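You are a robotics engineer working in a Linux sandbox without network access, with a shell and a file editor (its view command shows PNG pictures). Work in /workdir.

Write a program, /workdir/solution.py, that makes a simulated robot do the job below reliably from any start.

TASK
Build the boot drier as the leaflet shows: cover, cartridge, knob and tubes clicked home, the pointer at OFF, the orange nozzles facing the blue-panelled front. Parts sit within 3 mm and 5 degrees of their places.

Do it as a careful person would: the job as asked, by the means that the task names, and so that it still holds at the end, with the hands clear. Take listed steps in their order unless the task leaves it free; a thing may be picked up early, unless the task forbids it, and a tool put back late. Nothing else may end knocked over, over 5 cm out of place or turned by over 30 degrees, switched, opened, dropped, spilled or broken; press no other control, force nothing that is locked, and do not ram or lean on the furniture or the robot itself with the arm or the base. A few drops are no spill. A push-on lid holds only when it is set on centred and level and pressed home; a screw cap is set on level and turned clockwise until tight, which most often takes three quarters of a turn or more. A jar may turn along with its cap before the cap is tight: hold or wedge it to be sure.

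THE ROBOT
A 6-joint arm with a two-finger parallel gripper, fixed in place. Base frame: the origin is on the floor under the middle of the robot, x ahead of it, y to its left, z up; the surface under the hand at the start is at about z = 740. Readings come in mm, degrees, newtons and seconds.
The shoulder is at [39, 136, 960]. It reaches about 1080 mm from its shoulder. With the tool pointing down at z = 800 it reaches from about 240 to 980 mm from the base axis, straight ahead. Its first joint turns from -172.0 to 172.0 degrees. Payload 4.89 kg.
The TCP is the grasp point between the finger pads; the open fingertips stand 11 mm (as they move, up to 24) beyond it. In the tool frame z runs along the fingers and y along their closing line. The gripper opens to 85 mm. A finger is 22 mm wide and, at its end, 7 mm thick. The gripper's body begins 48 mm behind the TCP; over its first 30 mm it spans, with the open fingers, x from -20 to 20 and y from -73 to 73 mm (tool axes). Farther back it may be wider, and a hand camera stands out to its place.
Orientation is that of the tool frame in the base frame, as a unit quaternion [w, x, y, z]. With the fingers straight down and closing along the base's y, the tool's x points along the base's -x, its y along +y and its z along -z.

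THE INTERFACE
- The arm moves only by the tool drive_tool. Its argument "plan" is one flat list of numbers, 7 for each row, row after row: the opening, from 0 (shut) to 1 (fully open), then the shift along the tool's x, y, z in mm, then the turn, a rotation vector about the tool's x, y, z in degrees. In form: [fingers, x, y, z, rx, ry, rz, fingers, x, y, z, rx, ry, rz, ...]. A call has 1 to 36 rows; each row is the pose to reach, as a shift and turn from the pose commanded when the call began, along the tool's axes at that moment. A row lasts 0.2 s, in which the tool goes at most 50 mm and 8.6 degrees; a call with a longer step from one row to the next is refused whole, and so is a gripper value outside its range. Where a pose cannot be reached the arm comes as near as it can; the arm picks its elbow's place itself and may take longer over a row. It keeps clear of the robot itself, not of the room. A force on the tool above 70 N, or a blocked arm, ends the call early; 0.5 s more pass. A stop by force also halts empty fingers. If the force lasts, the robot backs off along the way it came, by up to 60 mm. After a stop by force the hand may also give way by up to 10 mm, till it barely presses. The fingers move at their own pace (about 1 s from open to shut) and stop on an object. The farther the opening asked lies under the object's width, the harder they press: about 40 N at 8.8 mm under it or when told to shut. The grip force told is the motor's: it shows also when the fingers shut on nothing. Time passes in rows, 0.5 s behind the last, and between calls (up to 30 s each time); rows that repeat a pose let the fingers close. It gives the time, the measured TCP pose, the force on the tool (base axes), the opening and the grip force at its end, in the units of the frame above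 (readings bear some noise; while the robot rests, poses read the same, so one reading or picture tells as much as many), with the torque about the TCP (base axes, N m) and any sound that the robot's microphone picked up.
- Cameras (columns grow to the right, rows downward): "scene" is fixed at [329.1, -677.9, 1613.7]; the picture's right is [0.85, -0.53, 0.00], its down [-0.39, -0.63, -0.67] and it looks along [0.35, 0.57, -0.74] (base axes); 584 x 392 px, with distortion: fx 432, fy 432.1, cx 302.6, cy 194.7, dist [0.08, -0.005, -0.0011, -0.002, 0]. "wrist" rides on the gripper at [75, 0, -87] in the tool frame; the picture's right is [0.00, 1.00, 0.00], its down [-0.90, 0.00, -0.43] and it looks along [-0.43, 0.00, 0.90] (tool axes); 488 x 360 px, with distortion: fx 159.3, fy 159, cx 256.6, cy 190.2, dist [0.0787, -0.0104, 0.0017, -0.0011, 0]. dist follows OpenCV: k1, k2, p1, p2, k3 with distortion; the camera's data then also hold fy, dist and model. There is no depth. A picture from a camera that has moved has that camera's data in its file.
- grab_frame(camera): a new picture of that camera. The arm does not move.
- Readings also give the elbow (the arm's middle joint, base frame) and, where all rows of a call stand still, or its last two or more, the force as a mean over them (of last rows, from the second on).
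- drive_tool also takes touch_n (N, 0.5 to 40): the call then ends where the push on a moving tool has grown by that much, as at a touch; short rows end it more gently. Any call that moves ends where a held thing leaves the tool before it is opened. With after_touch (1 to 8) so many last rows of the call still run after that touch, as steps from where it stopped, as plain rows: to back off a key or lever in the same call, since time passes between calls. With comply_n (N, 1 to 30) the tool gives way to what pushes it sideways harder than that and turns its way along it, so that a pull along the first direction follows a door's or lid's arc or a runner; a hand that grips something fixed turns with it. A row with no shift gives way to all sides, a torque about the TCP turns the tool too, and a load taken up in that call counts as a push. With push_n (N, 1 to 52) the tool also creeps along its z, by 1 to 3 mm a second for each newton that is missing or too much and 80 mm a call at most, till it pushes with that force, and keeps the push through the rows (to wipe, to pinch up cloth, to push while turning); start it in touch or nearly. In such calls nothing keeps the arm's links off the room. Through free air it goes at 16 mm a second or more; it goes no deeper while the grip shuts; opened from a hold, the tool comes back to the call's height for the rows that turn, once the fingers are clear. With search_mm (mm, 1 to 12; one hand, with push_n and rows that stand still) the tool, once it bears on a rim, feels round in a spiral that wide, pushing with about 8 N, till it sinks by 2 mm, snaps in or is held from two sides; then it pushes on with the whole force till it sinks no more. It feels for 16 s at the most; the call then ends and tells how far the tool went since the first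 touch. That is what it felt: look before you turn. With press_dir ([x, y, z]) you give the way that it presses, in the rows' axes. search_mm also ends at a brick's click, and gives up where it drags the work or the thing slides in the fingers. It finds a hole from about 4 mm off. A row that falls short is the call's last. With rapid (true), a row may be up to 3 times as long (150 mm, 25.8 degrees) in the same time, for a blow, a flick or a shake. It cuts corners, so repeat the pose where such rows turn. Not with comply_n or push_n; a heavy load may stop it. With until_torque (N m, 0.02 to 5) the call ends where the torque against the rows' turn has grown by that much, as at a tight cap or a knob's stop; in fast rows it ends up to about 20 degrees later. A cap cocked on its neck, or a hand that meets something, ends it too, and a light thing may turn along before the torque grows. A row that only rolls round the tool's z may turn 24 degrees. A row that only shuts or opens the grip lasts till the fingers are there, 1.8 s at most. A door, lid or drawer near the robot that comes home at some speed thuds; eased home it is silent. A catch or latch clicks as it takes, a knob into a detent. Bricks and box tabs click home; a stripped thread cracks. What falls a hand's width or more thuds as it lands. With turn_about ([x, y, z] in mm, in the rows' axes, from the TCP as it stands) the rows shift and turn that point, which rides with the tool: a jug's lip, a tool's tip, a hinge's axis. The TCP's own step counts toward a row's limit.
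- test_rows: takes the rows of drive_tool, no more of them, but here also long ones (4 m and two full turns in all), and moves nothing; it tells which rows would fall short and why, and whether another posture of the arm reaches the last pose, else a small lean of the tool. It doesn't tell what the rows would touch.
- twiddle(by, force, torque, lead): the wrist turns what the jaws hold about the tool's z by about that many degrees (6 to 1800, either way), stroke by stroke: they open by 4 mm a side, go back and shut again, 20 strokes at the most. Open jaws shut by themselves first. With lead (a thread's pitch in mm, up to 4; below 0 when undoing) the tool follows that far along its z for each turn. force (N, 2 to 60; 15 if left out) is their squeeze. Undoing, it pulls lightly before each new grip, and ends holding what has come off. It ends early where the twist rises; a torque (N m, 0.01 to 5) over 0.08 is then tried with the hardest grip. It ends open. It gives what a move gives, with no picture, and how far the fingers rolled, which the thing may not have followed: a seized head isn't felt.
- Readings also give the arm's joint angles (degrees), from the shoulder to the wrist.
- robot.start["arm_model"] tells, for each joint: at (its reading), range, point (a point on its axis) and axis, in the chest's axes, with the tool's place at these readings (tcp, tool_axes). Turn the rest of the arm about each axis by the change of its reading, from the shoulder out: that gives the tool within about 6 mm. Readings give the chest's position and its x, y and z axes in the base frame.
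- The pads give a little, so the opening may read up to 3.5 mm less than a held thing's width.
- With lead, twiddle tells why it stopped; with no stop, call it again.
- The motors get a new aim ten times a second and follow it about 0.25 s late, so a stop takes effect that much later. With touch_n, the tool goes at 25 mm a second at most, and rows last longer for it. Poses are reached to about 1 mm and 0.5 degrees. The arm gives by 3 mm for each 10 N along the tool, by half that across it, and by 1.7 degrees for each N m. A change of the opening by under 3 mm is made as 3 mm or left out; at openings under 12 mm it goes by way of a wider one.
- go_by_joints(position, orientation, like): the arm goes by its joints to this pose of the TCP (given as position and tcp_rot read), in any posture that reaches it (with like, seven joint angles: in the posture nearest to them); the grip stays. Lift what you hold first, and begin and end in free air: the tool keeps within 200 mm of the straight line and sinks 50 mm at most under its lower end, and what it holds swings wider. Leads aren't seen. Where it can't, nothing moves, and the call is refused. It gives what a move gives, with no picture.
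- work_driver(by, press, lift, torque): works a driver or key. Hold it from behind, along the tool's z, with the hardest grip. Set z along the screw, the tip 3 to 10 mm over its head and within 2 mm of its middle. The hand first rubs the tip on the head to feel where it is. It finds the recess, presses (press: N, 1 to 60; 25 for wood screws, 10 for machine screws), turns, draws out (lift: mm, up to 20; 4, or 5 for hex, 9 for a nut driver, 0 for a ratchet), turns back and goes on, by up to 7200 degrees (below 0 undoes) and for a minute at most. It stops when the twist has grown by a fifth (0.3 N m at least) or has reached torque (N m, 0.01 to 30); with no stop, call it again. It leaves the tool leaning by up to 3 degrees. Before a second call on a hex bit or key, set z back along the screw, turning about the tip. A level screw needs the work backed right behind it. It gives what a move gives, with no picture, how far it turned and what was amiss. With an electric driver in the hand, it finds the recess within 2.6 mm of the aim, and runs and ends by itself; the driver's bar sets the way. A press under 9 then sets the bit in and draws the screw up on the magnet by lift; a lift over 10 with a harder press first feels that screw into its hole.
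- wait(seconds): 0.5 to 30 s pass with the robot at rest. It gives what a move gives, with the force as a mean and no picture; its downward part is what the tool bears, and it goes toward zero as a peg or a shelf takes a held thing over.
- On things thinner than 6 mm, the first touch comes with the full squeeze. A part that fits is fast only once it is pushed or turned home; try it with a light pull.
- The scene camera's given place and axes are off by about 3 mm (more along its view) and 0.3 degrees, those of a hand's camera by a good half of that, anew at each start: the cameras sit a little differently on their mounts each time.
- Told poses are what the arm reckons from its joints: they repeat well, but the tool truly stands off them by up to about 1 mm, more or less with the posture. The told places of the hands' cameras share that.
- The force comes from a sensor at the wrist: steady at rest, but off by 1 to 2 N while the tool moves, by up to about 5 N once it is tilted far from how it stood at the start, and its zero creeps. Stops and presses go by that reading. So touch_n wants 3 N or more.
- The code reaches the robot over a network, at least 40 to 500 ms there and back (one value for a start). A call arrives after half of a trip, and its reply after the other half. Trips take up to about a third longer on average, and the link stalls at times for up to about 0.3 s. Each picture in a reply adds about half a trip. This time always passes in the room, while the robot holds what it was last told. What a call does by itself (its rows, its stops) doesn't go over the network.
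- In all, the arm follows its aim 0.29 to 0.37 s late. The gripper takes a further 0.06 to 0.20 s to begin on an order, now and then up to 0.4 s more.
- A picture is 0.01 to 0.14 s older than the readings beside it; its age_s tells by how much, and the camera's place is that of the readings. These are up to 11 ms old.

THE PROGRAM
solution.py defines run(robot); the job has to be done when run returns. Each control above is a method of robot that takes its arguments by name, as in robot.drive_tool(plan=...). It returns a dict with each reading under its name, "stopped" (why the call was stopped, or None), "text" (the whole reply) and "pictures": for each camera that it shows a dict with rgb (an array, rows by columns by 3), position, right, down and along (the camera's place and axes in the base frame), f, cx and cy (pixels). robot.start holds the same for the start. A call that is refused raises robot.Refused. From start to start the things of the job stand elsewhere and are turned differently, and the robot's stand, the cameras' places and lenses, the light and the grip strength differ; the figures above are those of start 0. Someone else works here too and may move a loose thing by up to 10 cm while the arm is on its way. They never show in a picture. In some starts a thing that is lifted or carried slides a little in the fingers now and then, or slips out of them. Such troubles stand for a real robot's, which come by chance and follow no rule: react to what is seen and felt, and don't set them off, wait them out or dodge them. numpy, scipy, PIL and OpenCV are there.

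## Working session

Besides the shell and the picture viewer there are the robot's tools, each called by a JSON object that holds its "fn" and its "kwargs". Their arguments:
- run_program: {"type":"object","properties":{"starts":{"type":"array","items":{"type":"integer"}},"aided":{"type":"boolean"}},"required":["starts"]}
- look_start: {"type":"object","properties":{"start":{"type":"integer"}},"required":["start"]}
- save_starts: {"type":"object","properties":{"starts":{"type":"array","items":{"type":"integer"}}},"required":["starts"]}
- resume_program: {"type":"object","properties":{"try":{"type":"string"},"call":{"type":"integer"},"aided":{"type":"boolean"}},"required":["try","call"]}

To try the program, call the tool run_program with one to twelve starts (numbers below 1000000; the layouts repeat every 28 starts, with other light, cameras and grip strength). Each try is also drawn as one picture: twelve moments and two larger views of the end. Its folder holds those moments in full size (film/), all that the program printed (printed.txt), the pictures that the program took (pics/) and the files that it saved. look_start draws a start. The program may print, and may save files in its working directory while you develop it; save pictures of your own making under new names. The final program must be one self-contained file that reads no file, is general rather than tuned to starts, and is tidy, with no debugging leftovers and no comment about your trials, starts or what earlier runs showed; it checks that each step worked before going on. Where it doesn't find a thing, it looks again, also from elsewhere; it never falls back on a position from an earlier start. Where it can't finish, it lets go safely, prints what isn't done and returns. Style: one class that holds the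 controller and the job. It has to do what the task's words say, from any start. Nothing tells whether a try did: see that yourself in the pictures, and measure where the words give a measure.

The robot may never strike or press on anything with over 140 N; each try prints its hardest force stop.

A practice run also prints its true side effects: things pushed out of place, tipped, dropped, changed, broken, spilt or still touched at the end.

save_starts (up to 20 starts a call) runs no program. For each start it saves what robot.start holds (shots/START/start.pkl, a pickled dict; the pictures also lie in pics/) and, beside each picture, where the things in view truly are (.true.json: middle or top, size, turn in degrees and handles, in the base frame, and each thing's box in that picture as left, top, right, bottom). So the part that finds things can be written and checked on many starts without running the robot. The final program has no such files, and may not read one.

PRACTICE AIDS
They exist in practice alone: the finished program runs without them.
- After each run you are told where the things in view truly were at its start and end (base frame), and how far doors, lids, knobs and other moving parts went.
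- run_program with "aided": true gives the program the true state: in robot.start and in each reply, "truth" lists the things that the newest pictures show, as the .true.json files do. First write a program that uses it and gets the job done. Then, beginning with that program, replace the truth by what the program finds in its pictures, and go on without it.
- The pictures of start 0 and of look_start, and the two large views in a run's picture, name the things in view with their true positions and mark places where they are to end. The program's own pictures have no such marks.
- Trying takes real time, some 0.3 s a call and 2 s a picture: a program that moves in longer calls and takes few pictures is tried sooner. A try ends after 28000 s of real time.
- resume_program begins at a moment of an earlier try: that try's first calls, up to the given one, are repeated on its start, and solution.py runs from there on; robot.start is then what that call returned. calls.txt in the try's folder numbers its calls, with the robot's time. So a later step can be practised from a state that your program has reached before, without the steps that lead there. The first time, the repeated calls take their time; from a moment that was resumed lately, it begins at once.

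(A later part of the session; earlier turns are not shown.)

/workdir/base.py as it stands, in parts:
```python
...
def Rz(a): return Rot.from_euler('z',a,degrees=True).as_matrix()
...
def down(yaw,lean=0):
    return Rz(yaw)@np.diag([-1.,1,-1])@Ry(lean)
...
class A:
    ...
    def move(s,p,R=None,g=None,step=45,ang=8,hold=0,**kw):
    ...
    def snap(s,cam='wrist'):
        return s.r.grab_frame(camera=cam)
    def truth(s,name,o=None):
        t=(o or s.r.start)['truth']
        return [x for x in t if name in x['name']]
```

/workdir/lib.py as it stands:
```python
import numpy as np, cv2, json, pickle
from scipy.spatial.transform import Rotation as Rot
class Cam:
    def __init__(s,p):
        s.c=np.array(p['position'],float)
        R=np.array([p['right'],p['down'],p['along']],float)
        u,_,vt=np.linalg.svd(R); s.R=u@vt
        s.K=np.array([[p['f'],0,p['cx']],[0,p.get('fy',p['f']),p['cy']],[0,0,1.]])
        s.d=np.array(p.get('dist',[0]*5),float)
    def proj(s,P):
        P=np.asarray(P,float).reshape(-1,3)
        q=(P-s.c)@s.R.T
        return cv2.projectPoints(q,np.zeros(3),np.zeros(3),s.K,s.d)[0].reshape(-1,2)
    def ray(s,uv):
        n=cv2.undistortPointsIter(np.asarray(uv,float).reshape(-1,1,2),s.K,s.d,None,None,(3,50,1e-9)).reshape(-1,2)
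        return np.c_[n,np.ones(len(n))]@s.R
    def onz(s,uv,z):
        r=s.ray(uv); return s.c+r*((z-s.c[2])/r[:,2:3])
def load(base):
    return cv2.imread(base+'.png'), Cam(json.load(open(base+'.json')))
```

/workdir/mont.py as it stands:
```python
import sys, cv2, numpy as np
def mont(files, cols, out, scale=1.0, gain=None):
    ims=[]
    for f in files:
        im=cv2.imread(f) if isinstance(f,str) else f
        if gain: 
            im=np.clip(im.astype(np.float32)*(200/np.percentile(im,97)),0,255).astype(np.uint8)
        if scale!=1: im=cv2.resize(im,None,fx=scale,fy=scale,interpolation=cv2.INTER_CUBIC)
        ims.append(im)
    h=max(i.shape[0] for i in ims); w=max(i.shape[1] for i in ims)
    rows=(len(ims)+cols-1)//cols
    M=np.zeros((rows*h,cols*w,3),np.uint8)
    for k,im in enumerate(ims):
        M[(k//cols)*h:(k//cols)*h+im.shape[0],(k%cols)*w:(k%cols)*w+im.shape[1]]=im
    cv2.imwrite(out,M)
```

View /workdir/tmp/m2.png

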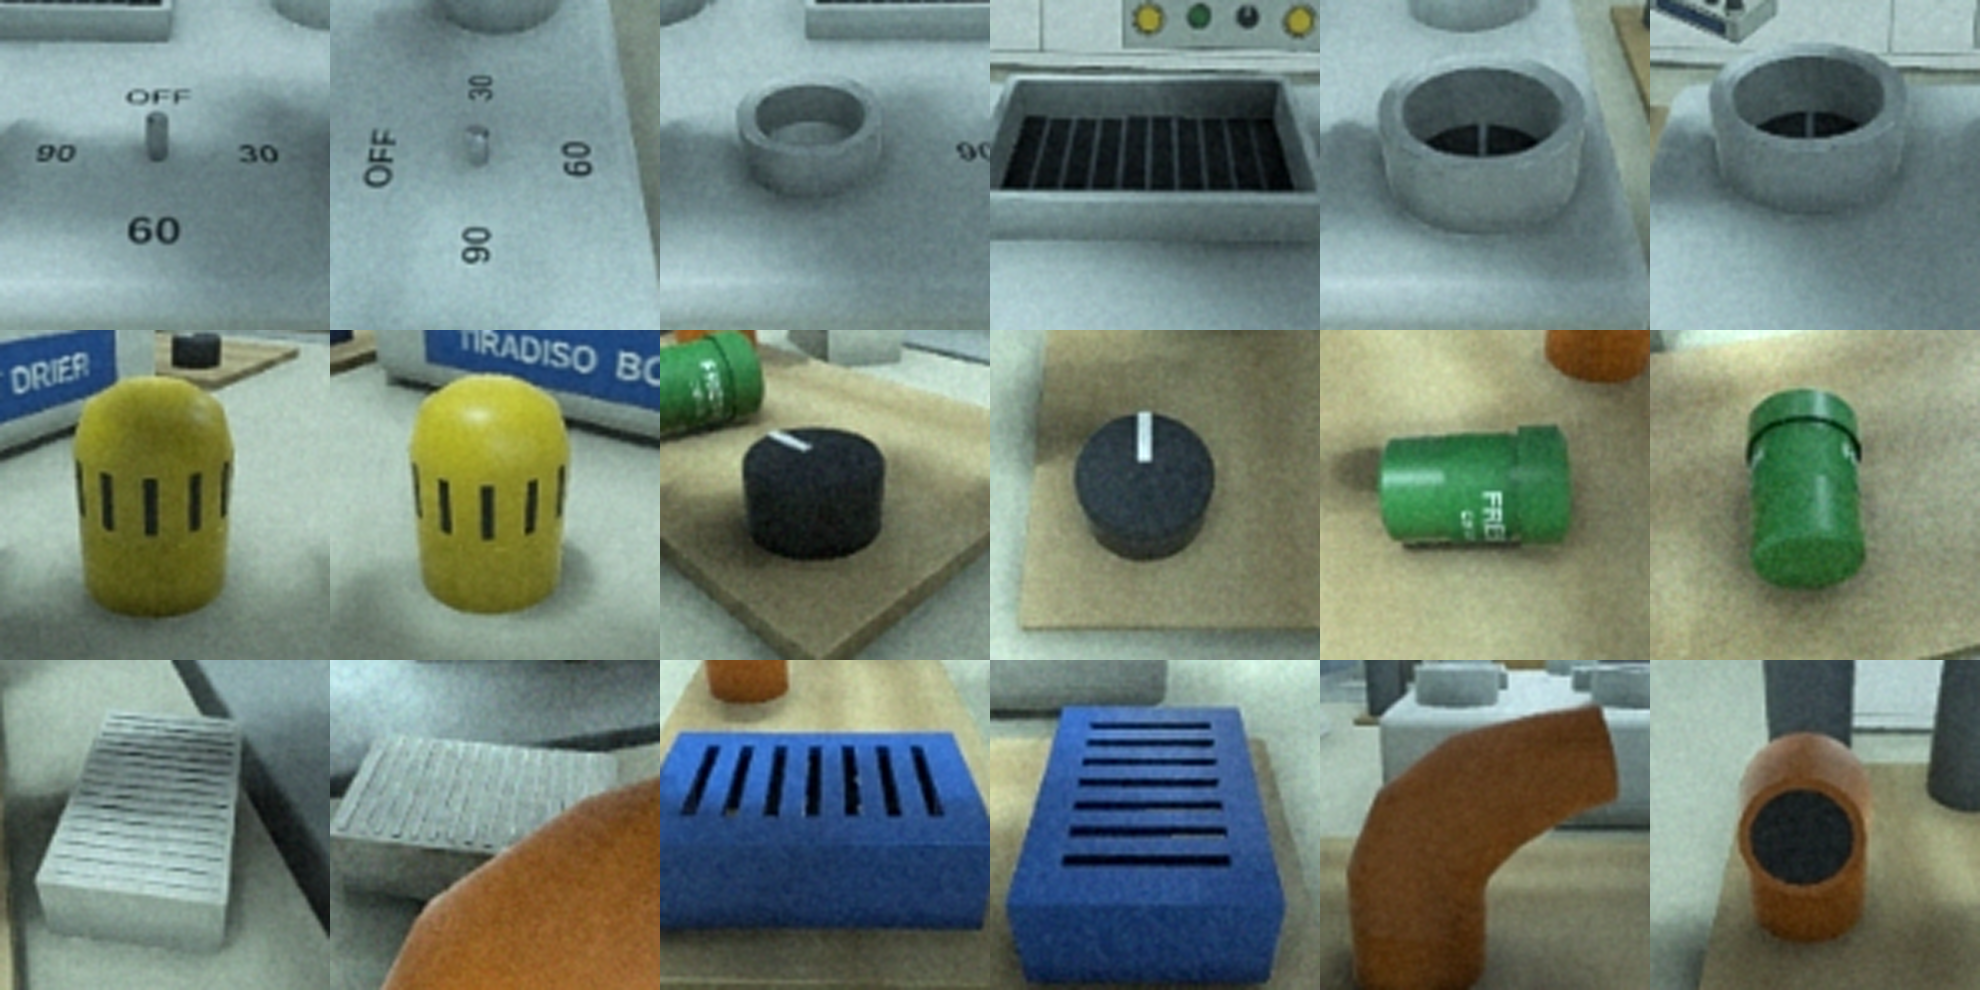

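```bash
cd /workdir && cat > dims.py <<'E'
from lib import *
import glob
from scipy.optimize import least_squares
def ring(r,z,n=48,c=(0,0)):
    a=np.arange(n)*2*np.pi/n
    return np.c_[c[0]+r*np.cos(a),c[1]+r*np.sin(a),np.full(n,z)]
def rect(a,b,z,c=(0,0)): return np.array([[c[0]+i*a/2,c[1]+j*b/2,z] for i,j in ((-1,-1),(1,-1),(1,1),(-1,1))],float)
def T(x,y,z,yaw): 
    M=np.eye(4); M[:3,:3]=Rot.from_euler('z',yaw,degrees=True).as_matrix(); M[:3,3]=x,y,z; return M
def ap(M,P): return P@M[:3,:3].T+M[:3,3]
def proj(c,P,e):
    q=(P-c.c)@c.R.T
    q=Rot.from_rotvec(e[3:],degrees=True).apply(q-e[:3])
    return cv2.projectPoints(q,np.zeros(3),np.zeros(3),c.K,c.d)[0].reshape(-1,2)
def norm(c,P,e):
    q=Rot.from_rotvec(e[3:],degrees=True).apply((P-c.c)@c.R.T-e[:3]); return q[:,:2]/q[:,2:]*c.K[0,0],q[:,2]
def contour(c,hulls,mode,e,step=2.5):
    H=[]
    for P in hulls:
        q,z=norm(c,P,e)
        if z.min()<30 or abs(q).max()>330: return []
        i=cv2.convexHull(q.astype(np.float32),returnPoints=False)[:,0]
        a=q[i]; d=np.roll(a,-1,0)-a; L=np.linalg.norm(d,axis=1); n=np.c_[d[:,1],-d[:,0]]/np.maximum(L,1e-9)[:,None]
        H.append((i,a,d,L,n))
    out=[]
    for k,(i,a,d,L,n) in enumerate(H):
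        cs=np.r_[0,np.cumsum(L)]; s=np.arange(step/2,cs[-1],step); j=np.searchsorted(cs,s,'right')-1; t=(s-cs[j])/L[j]
        q=a[j]+d[j]*t[:,None]; ok=np.ones(len(q),bool)
        for m,(i2,a2,d2,L2,n2) in enumerate(H):
            if m!=k:
                sd=(q@n2.T-(a2*n2).sum(1)).max(1)
                ok&= sd>0.05 if mode=='u' else sd<-1.0
        out+=[(k,i[jj],np.roll(i,-1)[jj],tt) for jj,tt in zip(j[ok],t[ok])]
    return out
def pts(hulls,S):
    A=np.array([hulls[k][i] for k,i,j,t in S]);B=np.array([hulls[k][j] for k,i,j,t in S]);t=np.array([s[3] for s in S])[:,None]
    return A+(B-A)*t,B-A
def fit(views,model,p0,free,e0=np.zeros(6),fite=False,rs=(5,4,3,2,2,1.5,1.5),name='fit',prior={}):
    p=dict(p0); e=e0.copy(); bias=0
    for r in rs:
        obs=[]
        for vi,(im,c) in enumerate(views):
            f=im.astype(np.float32)
            for fi,(hulls,mode,pol) in enumerate(model(p)):
                S=contour(c,hulls,mode,e)
                if not S: continue
                X,D=pts(hulls,S); u=proj(c,X,e); t=proj(c,X+D*1e-3,e)-u; t/=np.linalg.norm(t,axis=1)[:,None]; n=np.c_[t[:,1],-t[:,0]]
                o=np.arange(-r-1,r+1.01,0.25); Q=u[:,None]+n[:,None]*o[None,:,None]
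                V=sum(cv2.remap(f,(Q[...,0]+k*t[:,:1]).astype(np.float32),(Q[...,1]+k*t[:,1:]).astype(np.float32),cv2.INTER_CUBIC) for k in(-1,0,1))/3
                G=V[:,4:]-V[:,:-4]; o=o[2:-2]
                g=np.linalg.norm(G,axis=2) if pol is None else G@np.array(pol)
                j=g[:,1:-1].argmax(1)+1; ii=np.arange(len(j)); a,b,cc=g[ii,j-1],g[ii,j],g[ii,j+1]
                off=o[j]+0.25*np.clip(0.5*(a-cc)/np.minimum(a-2*b+cc,-1e-6),-1,1)
                ok=(b>5)&(b>=a)&(b>=cc)&(u[:,0]>5)&(u[:,0]<480)&(u[:,1]>5)&((u[:,1]<208)|((abs(u[:,0]-257)<52)&(u[:,1]<290)))
                if ok.sum(): obs.append((vi,fi,[s for s,k in zip(S,ok) if k],(u+n*off[:,None])[ok],n[ok]))
        def res(x):
            q=dict(p); q.update(zip(free,x)); ee=x[len(free):len(free)+6] if fite else e
            M=model(q)
            R=[((proj(views[vi][1],pts(M[fi][0],S)[0],ee)-m)*n).sum(1) for vi,fi,S,m,n in obs]
            R.append([(q[k]-v)/s for k,(v,s) in prior.items()])
            if fite: R.append(ee/[2,2,2,.3,.3,.3])
            return np.concatenate(R)
        x0=np.r_[[p[k] for k in free],e if fite else []]
        s=least_squares(res,x0,loss='cauchy',f_scale=0.15*r+0.1,max_nfev=8)
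        p.update(zip(free,s.x)); 
        if fite: e=s.x[len(free):]
    print(name,{k:round(float(p[k]),2) for k in free},e.round(2),'med',np.median(abs(s.fun)).round(2),len(s.fun))
    return p,e
def draw(views,model,p,e,k=4,crop=None):
    out=[]
    for im,c in views:
        I=cv2.resize(im,None,fx=k,fy=k,interpolation=cv2.INTER_CUBIC); U=[]
        for hulls,mode,pol in model(p):
            S=contour(c,hulls,mode,e)
            if S:
                u=(proj(c,pts(hulls,S)[0],e)+.5)*k-.5; U.append(u)
                for x in u: cv2.circle(I,tuple(np.round(x).astype(int)),1,(255,0,255),-1)
        if crop and U:
            m=np.clip(np.vstack(U).mean(0).astype(int),crop,[I.shape[1]-crop,I.shape[0]-crop]); I=I[m[1]-crop:m[1]+crop,m[0]-crop:m[0]+crop]
        out.append(I)
    return out
def views(run): return [load(f[:-4]) for f in sorted(glob.glob(f'runs/{run}/pics/*wrist.png'))[1:]]
def unit(p):
    M=T(p['x'],p['y'],p['z'],p['yaw']); F=[]; d=(.33,.33,.33)
    for c in ((p['xr'],p['yr']),(-p['xr'],p['yr']),(p['xf'],p['yf']),(-p['xf'],p['yf'])):
        F.append(([ap(M,ring(p['rf'],p['zf'],c=c)),ap(M,ring(p['rt'],p['zt'],c=c))],'i',d))
    c=(0,p['yt'])
    F.append(([ap(M,rect(p['a0'],p['b0'],p['z0'],c)),ap(M,rect(p['a1'],p['b1'],p['z1'],c))],'i',d))
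    return F
E
cat > t1.py <<'E'
from dims import *
from mont import mont
V=views('007_start1')[:17]
p=dict(x=516,y=-500,z=740,yaw=-134,xr=105,yr=48,xf=110,yf=-48,rf=18,zf=66,rt=19.5,zt=86,yt=48,a0=72,b0=44,z0=66,a1=74,b1=46,z1=78)
p,e=fit(V[:7],unit,p,['x','y','yaw','xr','yr','xf','yt'],rs=(6,5,4,3))
p,e=fit(V,unit,p,[k for k in p if k not in('z','yf')],fite=True,rs=(3,3,2,2,1.5))
pickle.dump((p,e),open('tmp/u1.pkl','wb'))
V2=views('005_start18')[:12]
q=dict(p,x=565.5,y=-250,yaw=-90)
q,e2=fit(V2,unit,q,['x','y','yaw'],fite=True,rs=(6,4,3))
q,e2=fit(V2,unit,q,[k for k in p if k not in('z','yf')],e0=e2,fite=True,rs=(2,2,1.5),prior={'zf':(p['zf'],0.01)})
# rectify
M=T(p['x'],p['y'],p['z'],p['yaw'])
g=np.mgrid[100:-100:-0.2,-160:160:0.2]
out=[]
for vi,z in ((0,p['zf']),(2,p['zf'])):
    P=np.c_[g[1].ravel(),g[0].ravel(),np.full(g[0].size,z)]
    u=proj(V[vi][1],ap(M,P),e).reshape(*g[0].shape,2).astype(np.float32)
    I=cv2.remap(V[vi][0],u[...,0],u[...,1],cv2.INTER_CUBIC)
    for x in range(-150,151,10):
        for y in range(-90,91,10): cv2.circle(I,(int((x+160)*5),int((100-y)*5)),3 if x%50==0 and y%50==0 else 1,(0,0,255),-1)
    out.append(I)
mont(out[:1],1,'tmp/m.png',gain=1)
E
time python3 t1.py
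```

```text
fit {'x': 513.76, 'y': -499.2, 'yaw': -135.2, 'xr': 104.43, 'yr': 54.5, 'xf': 112.13, 'yt': 49.51} [0. 0. 0. 0. 0. 0.] med 0.72 815
fit {'x': 514.17, 'y': -499.37, 'yaw': -134.36, 'xr': 105.02, 'yr': 53.99, 'xf': 112.04, 'rf': 19.12, 'zf': 65.92, 'rt': 19.29, 'zt': 84.78, 'yt': 47.02, 'a0': 72.78, 'b0': 44.76, 'z0': 66.0, 'a1': 73.05, 'b1': 45.06, 'z1': 78.65} [-2.08 -0.76 -0.05  0.04 -0.01  0.07] med 0.14 2071
fit {'x': 564.3, 'y': -250.3, 'yaw': -89.96} [ 0.75 -0.69 -0.61  0.13  0.11 -0.08] med 0.3 1799
fit {'x': 564.27, 'y': -250.3, 'yaw': -89.95, 'xr': 105.01, 'yr': 54.05, 'xf': 112.01, 'rf': 18.9, 'zf': 65.92, 'rt': 19.1, 'zt': 84.59, 'yt': 48.26, 'a0': 72.76, 'b0': 42.27, 'z0': 65.71, 'a1': 72.84, 'b1': 47.36, 'z1': 79.04} [ 0.96 -0.72 -0.46  0.16  0.15 -0.03] med 0.2 1637
real	0m8.062s
user	0m10.315s
sys	0m1.439s
```

View /workdir/tmp/m.png

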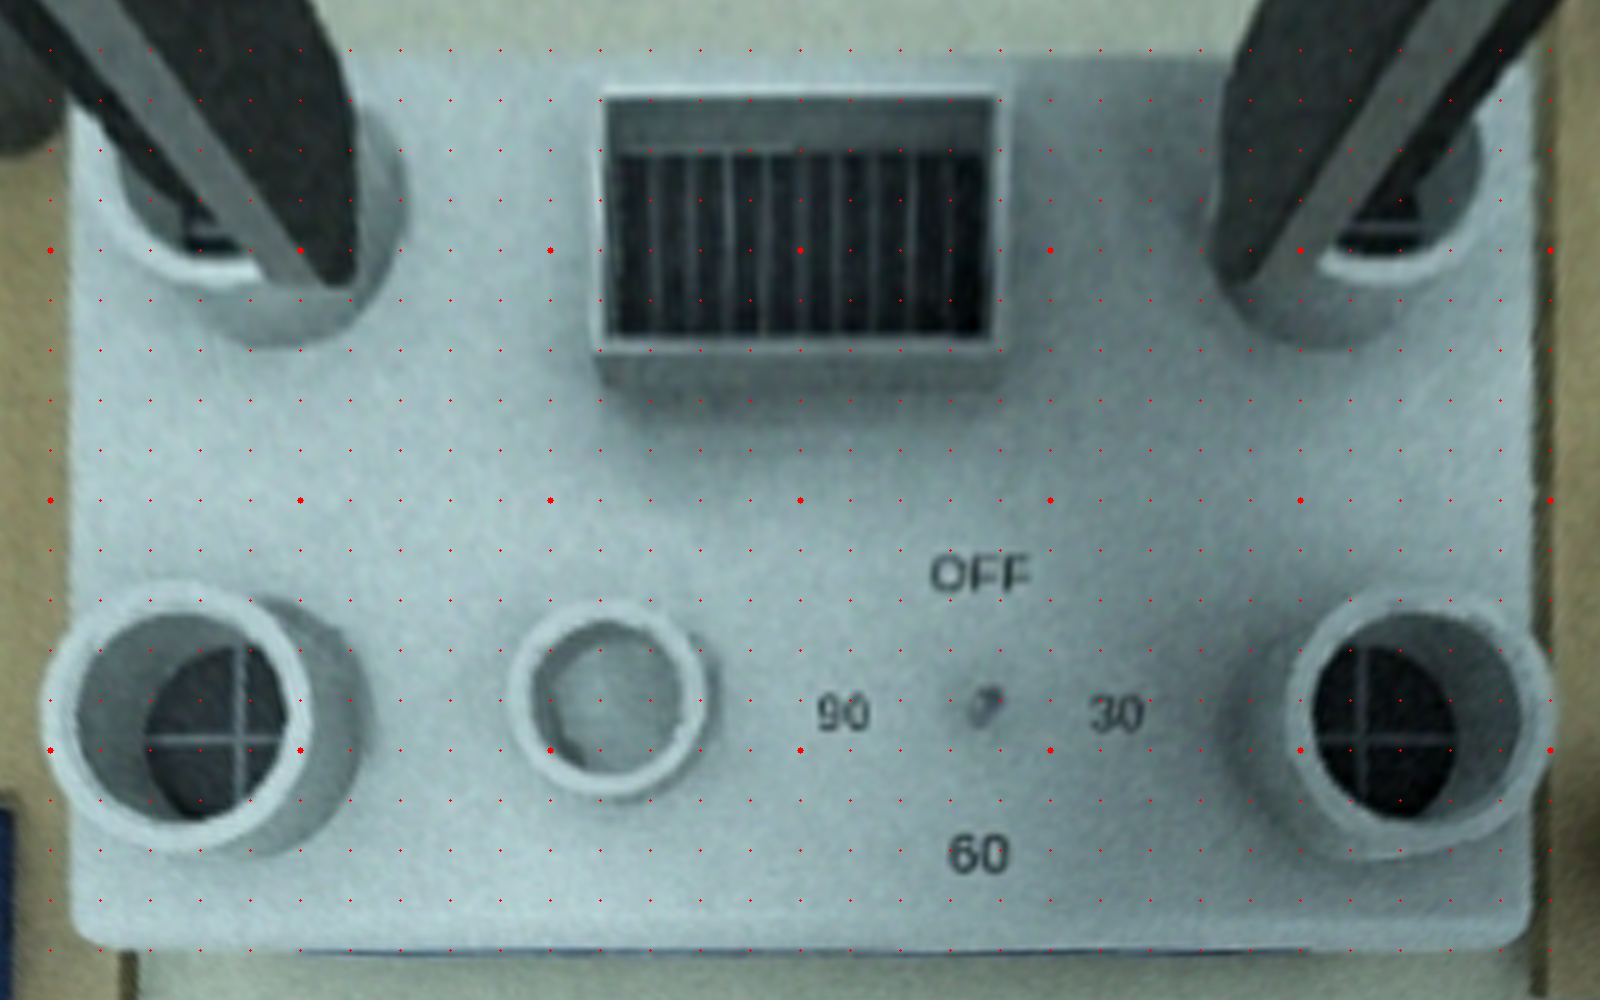

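```bash
cd /workdir && cat > t2.py <<'E'
from dims import *
from mont import mont
V=views('007_start1')
pu,e=pickle.load(open('tmp/u1.pkl','rb'))
out=[]
def run(name,vs,model,p,free1,free2,prior={},k=4):
    p,_=fit(vs,model,p,free1,e0=e,rs=(6,4,3),name=name)
    p,_=fit(vs,model,p,free1+free2,e0=e,rs=(3,3,2,2,1.5),name=name,prior=prior)
    out.extend(draw(vs[:2],model,p,e,k=k,crop=220)); return p
M=T(pu['x'],pu['y'],pu['z'],pu['yaw'])
sock=lambda p:[([ap(M,ring(p['r'],p['z'],c=(p['x'],p['y'])))],'u',(.33,.33,.33))]
run('cartsock',V[9:11]+V[:9],sock,dict(x=-36,y=-43,r=14.5,z=80),['x','y'],['r','z'])
run('cartsockO',V[9:11]+V[:9],lambda p:[([ap(M,ring(p['r'],p['z'],c=(p['x'],p['y'])))],'u',(-.33,-.33,-.33))],dict(x=-36,y=-43,r=19,z=80),[ 'x','y'],['r','z']); del out[-2:]
def cap(p):
    M=T(p['x'],p['y'],740,0); return [([ap(M,np.vstack([ring(p['r'],0),ring(p['r'],p['h1']),ring(p['r2'],p['h2']),ring(p['r3'],p['h3']),ring(p['r4'],55)]))],'u',None)]
run('cap',V[17:19],cap,dict(x=376,y=-364,r=20.5,h1=38,r2=18,h2=47,r3=12,h3=53,r4=5),['x','y'],['r','h1','r2','r3','r4'])
def cart(p):
    M=T(p['x'],p['y'],p['z'],p['yaw']); M[:3,:3]=M[:3,:3]@Rot.from_euler('y',p['t'],degrees=True).as_matrix()
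    return [([ap(M,np.vstack([ring(p['r'],-23),ring(p['r'],p['h'])])),ap(M,np.vstack([ring(p['R'],p['h']),ring(p['R'],23)]))],'u',None)]
run('cart',V[21:23]+[V[19]],cart,dict(x=354,y=-676,z=763,yaw=-140,t=87,r=14,R=16,h=12),['x','y','yaw'],['z','t','r','R','h'])
def tube(p):
    M=T(p['x'],p['y'],748,0)
    return [([ap(M,np.vstack([ring(p['R'],0),ring(p['R'],p['h'])])),ap(M,np.vstack([ring(p['r'],p['h']),ring(p['r'],p['L'])]))],'u',None),([ap(M,ring(p['ri'],p['L']))],'u',(.33,.33,.33))]
run('tube',[V[29],V[27],V[28],V[25],V[16]],tube,dict(x=753,y=-444,R=19,r=16.5,h=70,L=88,ri=13.5),['x','y'],['R','r','h','L','ri'],k=3)
def tilted(r,y,z,a):
    return ring(r,0)@Rot.from_euler('x',a,degrees=True).as_matrix().T+[0,y,z]
def noz(p):
    M=T(p['x'],p['y'],748,p['yaw'])
    Rs=[tilted(20.5,0,0,0),tilted(p['r0'],0,p['z0'],p['a0']),tilted(p['r1'],p['y1'],p['z1'],p['a1']),tilted(p['r2'],p['y2'],p['z2'],p['a2']),tilted(p['r3'],p['y3'],p['z3'],p['a3'])]
    return [([ap(M,np.vstack(Rs[i:i+2])) for i in range(4)],'u',None)]
p=run('noz',[V[27],V[28],V[25],V[26],V[29],V[15],V[16]],noz,dict(x=741-12.5,y=-326-12.5,yaw=-135,r0=20.5,z0=30,a0=5,r1=19.5,y1=-5,z1=45,a1=30,r2=18,y2=-20,z2=58,a2=55,r3=15,y3=-50,z3=66,a3=78),[],[],k=4) if 0 else None
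p=dict(x=741+12.5,y=-326-12.5,yaw=-135,r0=20.5,z0=30,a0=5,r1=19.5,y1=-5,z1=45,a1=30,r2=18,y2=-20,z2=58,a2=55,r3=15,y3=-50,z3=66,a3=78)
run('noz',[V[27],V[28],V[25],V[26],V[29],V[15],V[16]],noz,p,['x','y','yaw'],[k for k in p if k not in('x','y','yaw')],prior={k:(v,8) for k,v in p.items()})
mont(out,4,'tmp/m.png',gain=1)
E
time python3 t2.py
```

```text
cartsock {'x': -36.26, 'y': -43.11} [-2.08 -0.76 -0.05  0.04 -0.01  0.07] med 0.6 336
cartsock {'x': -35.99, 'y': -42.97, 'r': 14.17, 'z': 78.77} [-2.08 -0.76 -0.05  0.04 -0.01  0.07] med 0.18 326
cartsockO {'x': -35.52, 'y': -42.69} [-2.08 -0.76 -0.05  0.04 -0.01  0.07] med 0.5 385
cartsockO {'x': -36.02, 'y': -42.92, 'r': 18.37, 'z': 79.74} [-2.08 -0.76 -0.05  0.04 -0.01  0.07] med 0.17 373
cap {'x': 376.71, 'y': -365.78} [-2.08 -0.76 -0.05  0.04 -0.01  0.07] med 0.34 163
cap {'x': 376.61, 'y': -365.6, 'r': 20.21, 'h1': 39.62, 'r2': 18.18, 'r3': 13.46, 'r4': 9.06} [-2.08 -0.76 -0.05  0.04 -0.01  0.07] med 0.18 163
cart {'x': 353.97, 'y': -677.42, 'yaw': -147.0} [-2.08 -0.76 -0.05  0.04 -0.01  0.07] med 0.74 179
cart {'x': 353.74, 'y': -677.43, 'yaw': -147.48, 'z': 763.43, 't': 85.65, 'r': 13.97, 'R': 15.36, 'h': 11.06} [-2.08 -0.76 -0.05  0.04 -0.01  0.07] med 0.38 172
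tube {'x': 753.62, 'y': -444.62} [-2.08 -0.76 -0.05  0.04 -0.01  0.07] med 0.36 360
tube {'x': 753.38, 'y': -444.6, 'R': 18.69, 'r': 15.57, 'h': 69.86, 'L': 87.58, 'ri': 13.05} [-2.08 -0.76 -0.05  0.04 -0.01  0.07] med 0.21 363
noz {'x': 753.1, 'y': -338.97, 'yaw': -133.51} [-2.08 -0.76 -0.05  0.04 -0.01  0.07] med 0.68 436
noz {'x': 753.27, 'y': -339.1, 'yaw': -135.15, 'r0': 19.95, 'z0': 31.17, 'a0': 7.25, 'r1': 20.35, 'y1': -7.19, 'z1': 44.92, 'a1': 30.26, 'r2': 18.21, 'y2': -20.39, 'z2': 56.2, 'a2': 57.67, 'r3': 12.23, 'y3': -51.7, 'z3': 68.34, 'a3': 74.26} [-2.08 -0.76 -0.05  0.04 -0.01  0.07] med 0.23 447
real	0m2.763s
user	0m2.841s
sys	0m0.144s
```

View /workdir/tmp/m.png

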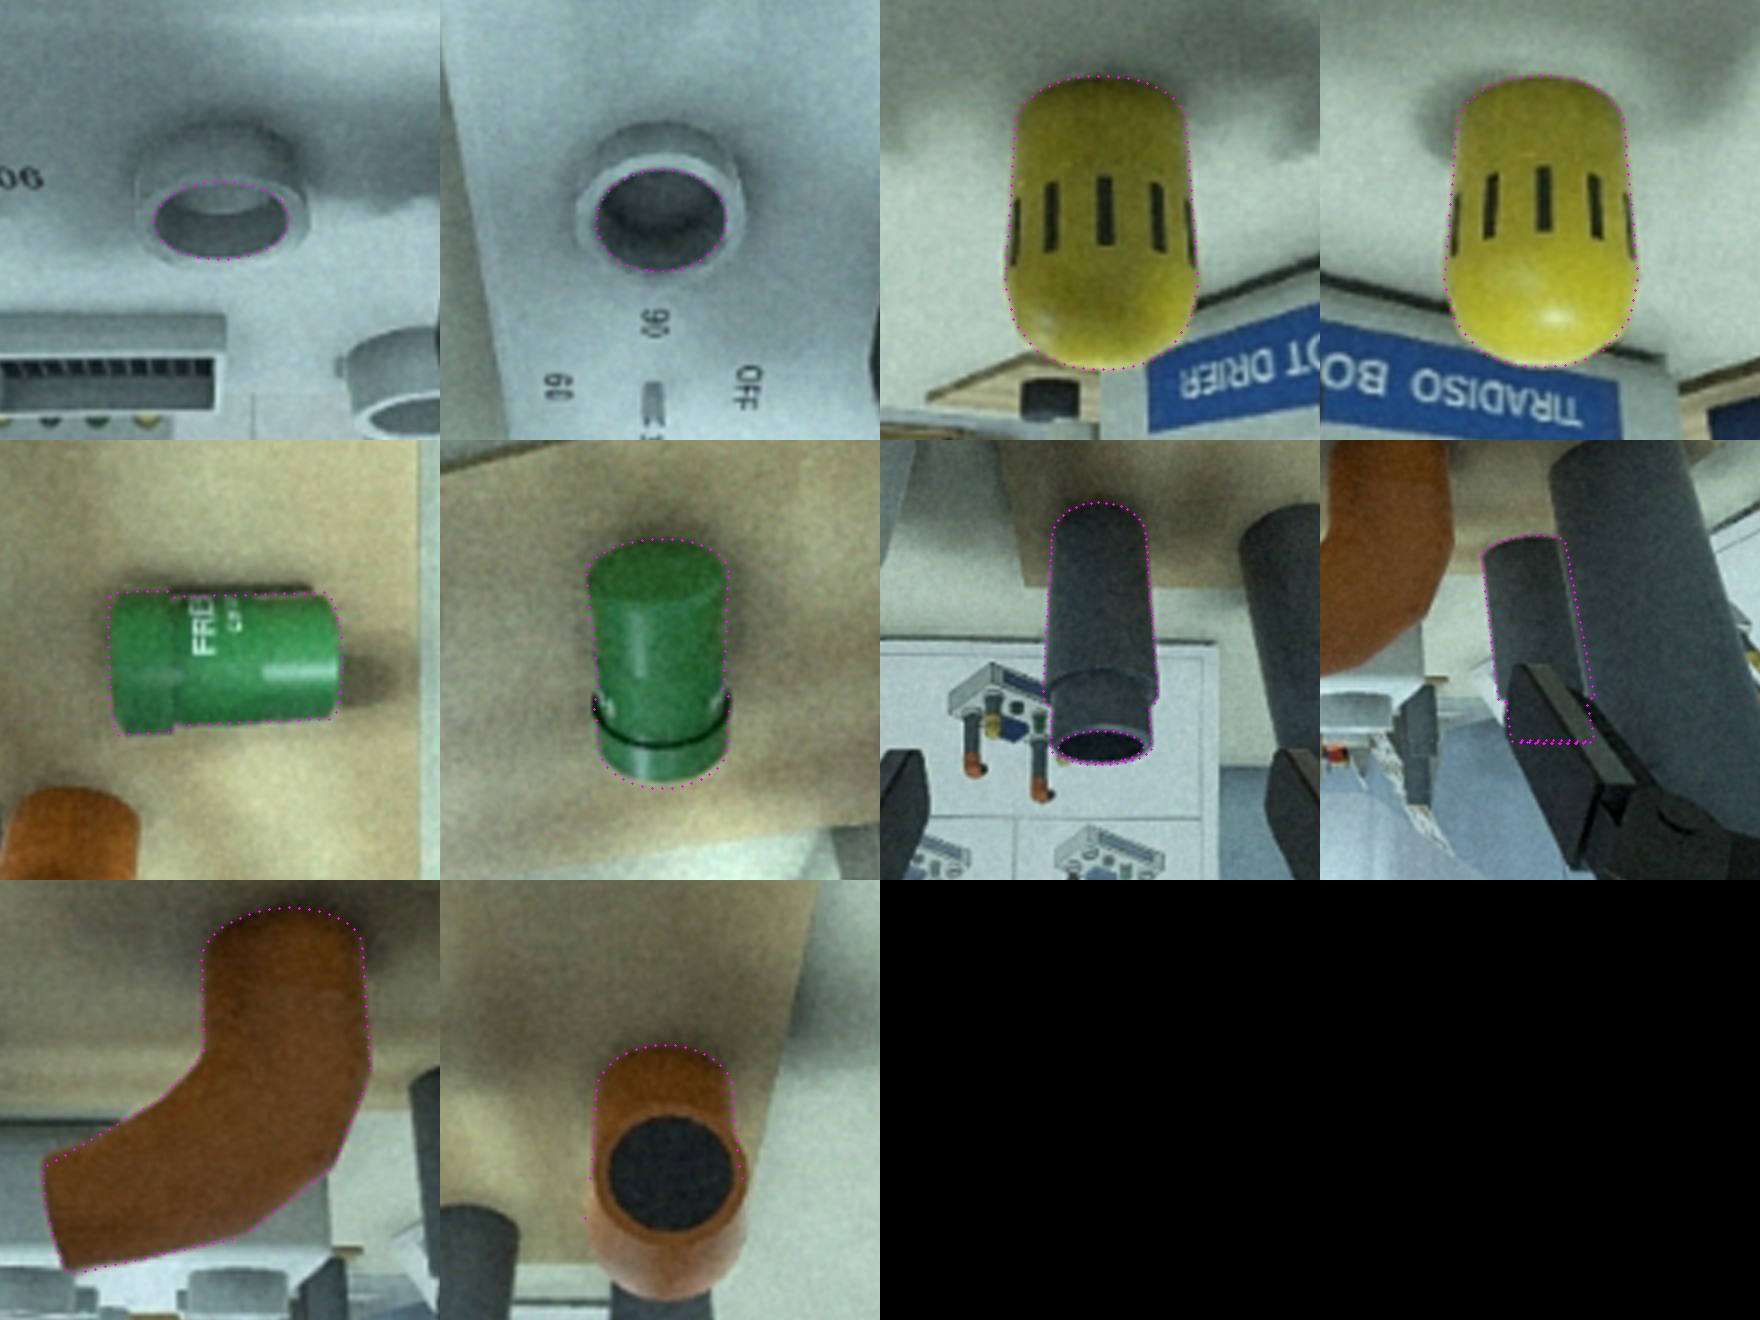

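```bash
cd /workdir
cat base.py > solution.py && cat >> solution.py <<'E'
def tip(w): return 11.2+57.15*(np.sqrt(1-((w/2-5)/57.15)**2)-0.7546)
def run(robot):
    a=A(robot)
    def say(tag,o):
        extra=[l for l in o['text'].split('\n') if l.split(':')[0] not in('time','position','tcp_rot','wrist_force','wrist_torque','width','gripper_force','joint angles','elbow',"joints allow a turn about the tool's z of",'chest position','chest axes')]
        print(tag,o['time'],o['position'],o['wrist_force'],o['wrist_torque'],o['width'],o['gripper_force'],extra)
    def fine(p,R):
        a.move(p,R); a.move(a.P+(np.array(p)-a.p))
    U=T=np.array([566.3,-250.3,740]); UR=Rz(-90)
    def job(name,xy,ztop,depth,w,R0,tgt,zfinal,R1,push,h,off=(0,0)):
        z=ztop-depth+tip(w)
        a.move([*a.P[:2],1080]); a.move([*xy,1080],R0,g=min(1,(w+24)/85)); fine([*xy,ztop+40],R0)
        a.move([*a.P[:2],z],step=15)
        say(name+' grip',a.move(a.P,g=0,hold=1))
        say('lift',a.move(a.P+[0,0,25],step=8)); a.snap()
        a.move([*a.P[:2],1080]); t=U+UR@[tgt[0]+off[0],tgt[1]+off[1],0]
        zf=740+zfinal+h-depth+tip(w)
        a.move([*t[:2],1080],R1); fine([*t[:2],zf+26],R1); a.snap()
        print('zf',zf)
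        say('touch',a.move([*a.P[:2],zf-3],step=2,touch_n=5))
        for f,kw in push:
            say('push%s'%f,a.move(a.P,hold=4,push_n=f,**kw))
        say('open',a.move(a.P,g=min(1,(w+16)/85),hold=2))
        a.move(a.P+[0,0,45],step=15)
        o=a.snap(); print([(t['centre'],t['yaw'],t['tilt']) for t in a.truth(name,o)+a.truth('unit',o)])
    S={'search_mm':4}
    P=[(10,S),(20,{}),(30,{}),(45,{})]
    job('filter',(400,-234),762,8,44,down(-40),(0,45),66,down(-90),[(8,S)],22)
    job('cover',(478,-9),776,20,58,down(58),(0,45),66,down(-90),P,28)
    job('cartridge',(570,-465),794,24,32,down(0),(-36,-45),66,down(0),P,46)
    job('knob',(509,-484),768,16,36,down(166-180),(36,-45),66,down(-90-180+360-0) if 0 else down(90),P,20)
    job('long',(677,35),896,40,38,down(0),(-105,52),66,down(0),P,148)
    job('long',(725,-539),896,40,38,down(0),(105,52),66,down(0),P,148,off=(2,1.5))
    job('nozzle',(602.7,37),828,58,41,down(-1),(-105,52),66+130,down(0),P,80)
E
```

```text
(no output)
```

{"fn": "run_program", "kwargs": {"starts": [18], "aided": true}}

```text
start 18: the program crashed; ended at 258 s after 103 calls; force stops 0; side effects: none; picture: runs/008_start18/film.png
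truly, at the start (base frame, mm): blower unit middle [566.0, -250.0, 783.0], turned -90.0 degrees; orange boot nozzle middle [585.0, 37.0, 788.0], turned -91.0 degrees; orange boot nozzle middle [633.0, -539.0, 788.0], turned -90.0 degrees; yellow glove cap middle [703.0, -264.0, 767.0], turned 103.0 degrees; yellow glove cap middle [380.0, -510.0, 767.0], turned 143.0 degrees; air filter middle [400.0, -234.0, 751.0], turned 140.0 degrees; long tube middle [677.0, 35.0, 822.0], turned -91.0 degrees; long tube middle [725.0, -539.0, 822.0], turned -90.0 degrees; short tube middle [676.0, -39.0, 792.0], turned -91.0 degrees; short tube middle [725.0, -465.0, 792.0], turned -90.0 degrees; blue filter cover middle [478.0, -9.0, 762.0], turned 58.0 degrees; green scent cartridge middle [570.0, -465.0, 771.0], turned -90.0 degrees; timer knob middle [509.0, -484.0, 758.0], turned 166.0 degrees; cover board middle [562.0, 0.0, 752.0], turned -91.0 degrees; blue side brush middle [550.0, 171.0, 773.0], turned -90.0 degrees; side brush board middle [550.0, 215.0, 755.0], turned -90.0 degrees
truly, at the end (base frame, mm): blower unit middle [566.0, -250.0, 783.0], turned -90.0 degrees; orange boot nozzle middle [585.0, 37.0, 788.0], turned -91.0 degrees; orange boot nozzle middle [633.0, -539.0, 788.0], turned -90.0 degrees; yellow glove cap middle [703.0, -264.0, 767.0], turned 103.0 degrees; yellow glove cap middle [380.0, -510.0, 767.0], turned 143.0 degrees; air filter middle [610.0, -249.0, 817.0], turned 91.0 degrees; long tube middle [617.0, -144.0, 880.0], turned -95.0 degrees; long tube middle [725.0, -539.0, 822.0], turned -90.0 degrees; short tube middle [676.0, -39.0, 792.0], turned -91.0 degrees; short tube middle [725.0, -465.0, 792.0], turned -90.0 degrees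; blue filter cover middle [610.0, -249.0, 820.0], turned -90.0 degrees; green scent cartridge middle [521.0, -214.0, 840.0], turned -89.0 degrees; timer knob middle [521.0, -286.0, 817.0], turned -90.0 degrees; cover board middle [562.0, 0.0, 752.0], turned -91.0 degrees; leaflet middle [869.0, -307.0, 873.0], turned -90.0 degrees; blue side brush middle [550.0, 171.0, 773.0], turned -90.0 degrees
, 5.5, 30.2] [0.17, 0.16, 0.05] 36.0 36.0 ['mean force: [-4.18, 5.02, 27.98]']
push45 191.0 [520.8, -286.8, 829.7] [-5.4, 6.9, 44.6] [0.33, 0.47, 0.01] 36.0 35.8 ['mean force: [-5.3, 6.65, 41.25]']
open 193.9 [520.8, -286.8, 830.0] [-0.1, -0.2, 0.2] [0.01, -0.03, 0.03] 52.0 0.1 ['mean force: [-0.08, -0.29, 0.34]']
[([520.0, -286.0, 817.0], -91.0, 0), ([566.0, -250.0, 783.0], -90.0, 0)]
long grip 209.6 [677.3, 34.5, 861.9] [0.1, 0.1, 0.4] [-0.05, 0.0, 0.01] 38.0 36.6 ['mean force: [0.06, 0.06, 0.42]']
lift 211.5 [677.3, 34.7, 887.1] [0.0, -0.3, -0.7] [0.02, 0.0, 0.02] 38.0 36.5 []
zf 937.4832961421564
touch 226.1 [618.1, -145.0, 921.7] [-0.1, 0.1, 0.8] [-0.04, 0.07, 0.03] 37.6 37.1 ["stopped in row 24: the force on the tool changed by as much as was asked; the commanded pose now lies on the row's line, as far along as the tool got"]
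push10 243.8 [614.8, -143.2, 920.2] [2.3, -1.3, 7.0] [-0.26, -0.16, 0.03] 37.6 36.5 ['mean force: [-0.82, 1.21, 7.46]', 'the tool went since the first touch: [-3.4, 1.9, -1.0]']
push20 246.1 [615.6, -143.8, 919.0] [3.8, -4.3, 19.7] [-0.04, 0.09, 0.04] 37.6 37.2 ['mean force: [3.21, -3.42, 15.98]', 'heard: snap']
push30 248.2 [615.5, -143.8, 918.9] [1.6, -3.0, 30.8] [-0.03, 0.15, 0.08] 37.6 36.7 ['mean force: [2.13, -3.31, 27.76]']
push45 250.3 [615.7, -143.8, 914.0] [-1.1, -2.3, 42.0] [0.16, 0.07, 0.08] 37.6 37.1 ['mean force: [-0.41, -2.49, 37.17]']
open 253.4 [615.7, -143.9, 914.0] [0.2, 0.6, 0.5] [-0.11, 0.05, 0.01] 54.4 0.1 ['mean force: [0.07, 0.68, 0.54]']
[([617.0, -144.0, 880.0], -95.0, 0), ([725.0, -539.0, 822.0], -90.0, 0), ([566.0, -250.0, 783.0], -90.0, 0)]
Traceback (most recent call last):
  File "solution.py", line 87, in run
    job('long',(725,-539),896,40,38,down(0),(105,52),66,down(0),P,148,off=(2,1.5))
    ~~~^^^^^^^^^^^^^^^^^^^^^^^^^^^^^^^^^^^^^^^^^^^^^^^^^^^^^^^^^^^^^^^^^^^^^^^^^^^
  File "solution.py", line 66, in job
    a.move([*a.P[:2],1080]); a.move([*xy,1080],R0,g=min(1,(w+24)/85)); fine([*xy,ztop+40],R0)
                             ~~~~~~^^^^^^^^^^^^^^^^^^^^^^^^^^^^^^^^^^
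  File "solution.py", line 31, in move
    assert j1 is not None and abs(j1[5])<174,('unreachable',p,j1)
           ^^^^^^^^^^^^^^^^^^^^^^^^^^^^^^^^^
AssertionError: ('unreachable', array([ 725., -539., 1080.]), None)
```

```bash
cd /workdir && cut -c1-260 runs/008_start18/printed.txt | sed 's/mean force/mf/; s/the force on the tool changed.*//' | head -48
```

```text
filter grip 11.8 [399.7, -234.3, 777.1] [0.2, 0.9, 0.0] [-0.13, 0.03, 0.02] 44.0 35.8 ['mf: [0.27, 0.78, -0.06]']
lift 13.8 [399.8, -234.2, 801.7] [0.3, -0.1, 0.0] [0.01, 0.05, -0.01] 44.0 36.4 []
zf 842.637624029652
touch 26.8 [611.9, -250.7, 855.1] [-0.4, -0.1, 0.7] [0.01, -0.07, 0.02] 44.0 36.4 ["stopped in row 10: 
push8 35.0 [610.3, -249.4, 843.1] [-0.1, 1.1, 2.4] [-0.11, -0.03, 0.04] 44.0 35.9 ['mf: [-1.55, 2.29, 6.98]', 'the tool went since the first touch: [-1.3, 1.2, -11.8]', 'stopped in row 5: it sank and bears again, or is held from two sides; the commande
open 37.3 [610.4, -249.4, 843.0] [0.4, 0.4, 1.0] [-0.06, 0.04, 0.03] 60.0 0.0 ['mf: [0.26, 0.3, 1.13]']
[([610.0, -250.0, 817.0], 90.0, 0), ([478.0, -9.0, 762.0], 58.0, 0), ([610.0, -502.0, 752.0], -90.0, 0), ([566.0, -250.0, 783.0], -90.0, 0)]
cover grip 54.2 [477.5, -8.0, 775.8] [0.6, -0.8, 0.9] [0.08, 0.09, 0.02] 58.0 36.5 ['mf: [0.43, -0.55, 0.94]']
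lift 56.2 [477.6, -8.2, 800.5] [1.2, 0.4, -0.1] [-0.08, 0.17, 0.01] 58.0 36.7 []
zf 833.9410008518802
touch 72.8 [610.5, -249.9, 835.0] [0.6, 0.2, 0.9] [-0.05, 0.07, 0.01] 58.0 36.0 ["stopped in row 15: 
push10 82.5 [610.4, -249.1, 835.1] [0.3, 0.4, 1.0] [-0.05, -0.01, 0.02] 58.0 36.0 ['mf: [0.11, 1.29, 8.09]', 'the tool went since the first touch: [-0.3, 0.8, 0.0]', 'stopped in row 5: it sank and bears again, or is held from two sides; the commanded p
push20 84.7 [610.5, -249.5, 834.8] [-3.6, 3.1, 19.0] [0.04, 0.01, 0.13] 58.0 35.9 ['mf: [-2.92, 2.52, 16.1]']
push30 86.8 [610.7, -249.3, 833.8] [-5.6, 4.5, 29.0] [0.16, 0.12, 0.15] 58.0 36.8 ['mf: [-5.47, 4.3, 27.29]', 'heard: snap']
push45 89.0 [610.5, -250.2, 829.0] [-7.7, 6.7, 39.7] [0.05, 0.3, 0.03] 58.0 36.2 ['mf: [-7.54, 6.13, 38.06]']
open 92.0 [610.4, -250.2, 828.9] [0.6, 0.0, 1.1] [0.0, 0.06, 0.03] 74.0 0.0 ['mf: [0.64, 0.22, 1.17]']
[([610.0, -250.0, 820.0], -90.0, 0), ([562.0, 0.0, 752.0], -91.0, 0), ([566.0, -250.0, 783.0], -90.0, 0)]
cartridge grip 108.3 [569.5, -465.0, 776.5] [-0.3, 0.4, 0.5] [-0.08, -0.02, 0.02] 31.2 37.2 ['mf: [-0.1, 0.2, 0.4]']
lift 110.3 [569.9, -464.9, 800.9] [0.2, -0.1, -0.5] [0.0, 0.01, 0.01] 31.2 37.1 []
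zf 852.1560017444993
touch 124.4 [520.4, -214.0, 846.7] [-0.6, 0.2, 0.9] [-0.06, 0.0, 0.03] 31.2 36.8 ["stopped in row 19: 
push10 133.5 [520.5, -213.6, 844.2] [0.4, -1.4, 1.3] [-0.1, 0.1, 0.02] 31.2 36.8 ['mf: [-0.84, 1.33, 8.52]', 'the tool went since the first touch: [0.3, 0.5, -2.2]', 'stopped in row 5: it sank and bears again, or is held from two sides; the commanded p
push20 135.7 [520.5, -213.8, 843.7] [-2.6, 1.5, 19.3] [0.24, 0.23, 0.04] 31.6 36.4 ['mf: [-1.95, 1.04, 16.18]']
push30 138.0 [520.6, -213.7, 843.6] [-4.0, 2.8, 28.0] [0.35, 0.32, 0.05] 31.6 36.8 ['mf: [-4.11, 2.78, 27.42]']
push45 140.1 [520.6, -213.7, 843.6] [-6.7, 4.9, 42.9] [0.42, 0.38, 0.05] 31.6 36.3 ['mf: [-6.54, 4.87, 41.28]']
open 143.5 [520.4, -213.9, 844.4] [0.9, -0.6, -0.6] [0.06, 0.13, 0.03] 48.8 0.1 ['mf: [0.71, -0.22, -0.29]']
[([521.0, -214.0, 840.0], -89.0, 2), ([566.0, -250.0, 783.0], -90.0, 0)]
knob grip 159.8 [509.3, -483.1, 771.2] [-2.6, 8.4, 26.0] [0.32, 0.06, 0.04] 36.0 36.5 ['mf: [-3.14, 6.75, 23.61]']
lift 161.7 [508.9, -483.8, 784.7] [0.3, 0.5, 0.5] [-0.07, 0.05, 0.02] 36.0 35.6 []
zf 833.7264069161823
touch 176.2 [521.0, -286.4, 840.3] [0.4, -0.7, 0.7] [0.08, 0.05, 0.04] 36.0 35.5 ["stopped in row 12: 
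push10 184.5 [520.1, -286.4, 830.9] [0.9, 0.3, 1.6] [0.0, 0.03, 0.04] 36.0 35.1 ['mf: [-1.83, 1.04, 6.97]', 'the tool went since the first touch: [-0.7, 0.1, 0.1]', 'stopped in row 5: it sank and bears again, or is held from two sides; the commanded po
push20 186.6 [520.4, -286.5, 830.6] [-2.4, 3.0, 18.0] [0.14, 0.14, 0.05] 36.0 35.9 ['mf: [-1.79, 2.46, 16.25]']
push30 188.8 [520.5, -286.5, 830.4] [-4.6, 5.5, 30.2] [0.17, 0.16, 0.05] 36.0 36.0 ['mf: [-4.18, 5.02, 27.98]']
push45 191.0 [520.8, -286.8, 829.7] [-5.4, 6.9, 44.6] [0.33, 0.47, 0.01] 36.0 35.8 ['mf: [-5.3, 6.65, 41.25]']
open 193.9 [520.8, -286.8, 830.0] [-0.1, -0.2, 0.2] [0.01, -0.03, 0.03] 52.0 0.1 ['mf: [-0.08, -0.29, 0.34]']
[([520.0, -286.0, 817.0], -91.0, 0), ([566.0, -250.0, 783.0], -90.0, 0)]
long grip 209.6 [677.3, 34.5, 861.9] [0.1, 0.1, 0.4] [-0.05, 0.0, 0.01] 38.0 36.6 ['mf: [0.06, 0.06, 0.42]']
lift 211.5 [677.3, 34.7, 887.1] [0.0, -0.3, -0.7] [0.02, 0.0, 0.02] 38.0 36.5 []
zf 937.4832961421564
touch 226.1 [618.1, -145.0, 921.7] [-0.1, 0.1, 0.8] [-0.04, 0.07, 0.03] 37.6 37.1 ["stopped in row 24: 
push10 243.8 [614.8, -143.2, 920.2] [2.3, -1.3, 7.0] [-0.26, -0.16, 0.03] 37.6 36.5 ['mf: [-0.82, 1.21, 7.46]', 'the tool went since the first touch: [-3.4, 1.9, -1.0]']
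push20 246.1 [615.6, -143.8, 919.0] [3.8, -4.3, 19.7] [-0.04, 0.09, 0.04] 37.6 37.2 ['mf: [3.21, -3.42, 15.98]', 'heard: snap']
push30 248.2 [615.5, -143.8, 918.9] [1.6, -3.0, 30.8] [-0.03, 0.15, 0.08] 37.6 36.7 ['mf: [2.13, -3.31, 27.76]']
push45 250.3 [615.7, -143.8, 914.0] [-1.1, -2.3, 42.0] [0.16, 0.07, 0.08] 37.6 37.1 ['mf: [-0.41, -2.49, 37.17]']
open 253.4 [615.7, -143.9, 914.0] [0.2, 0.6, 0.5] [-0.11, 0.05, 0.01] 54.4 0.1 ['mf: [0.07, 0.68, 0.54]']
[([617.0, -144.0, 880.0], -95.0, 0), ([725.0, -539.0, 822.0], -90.0, 0), ([566.0, -250.0, 783.0], -90.0, 0)]
Traceback (most recent call last):
```

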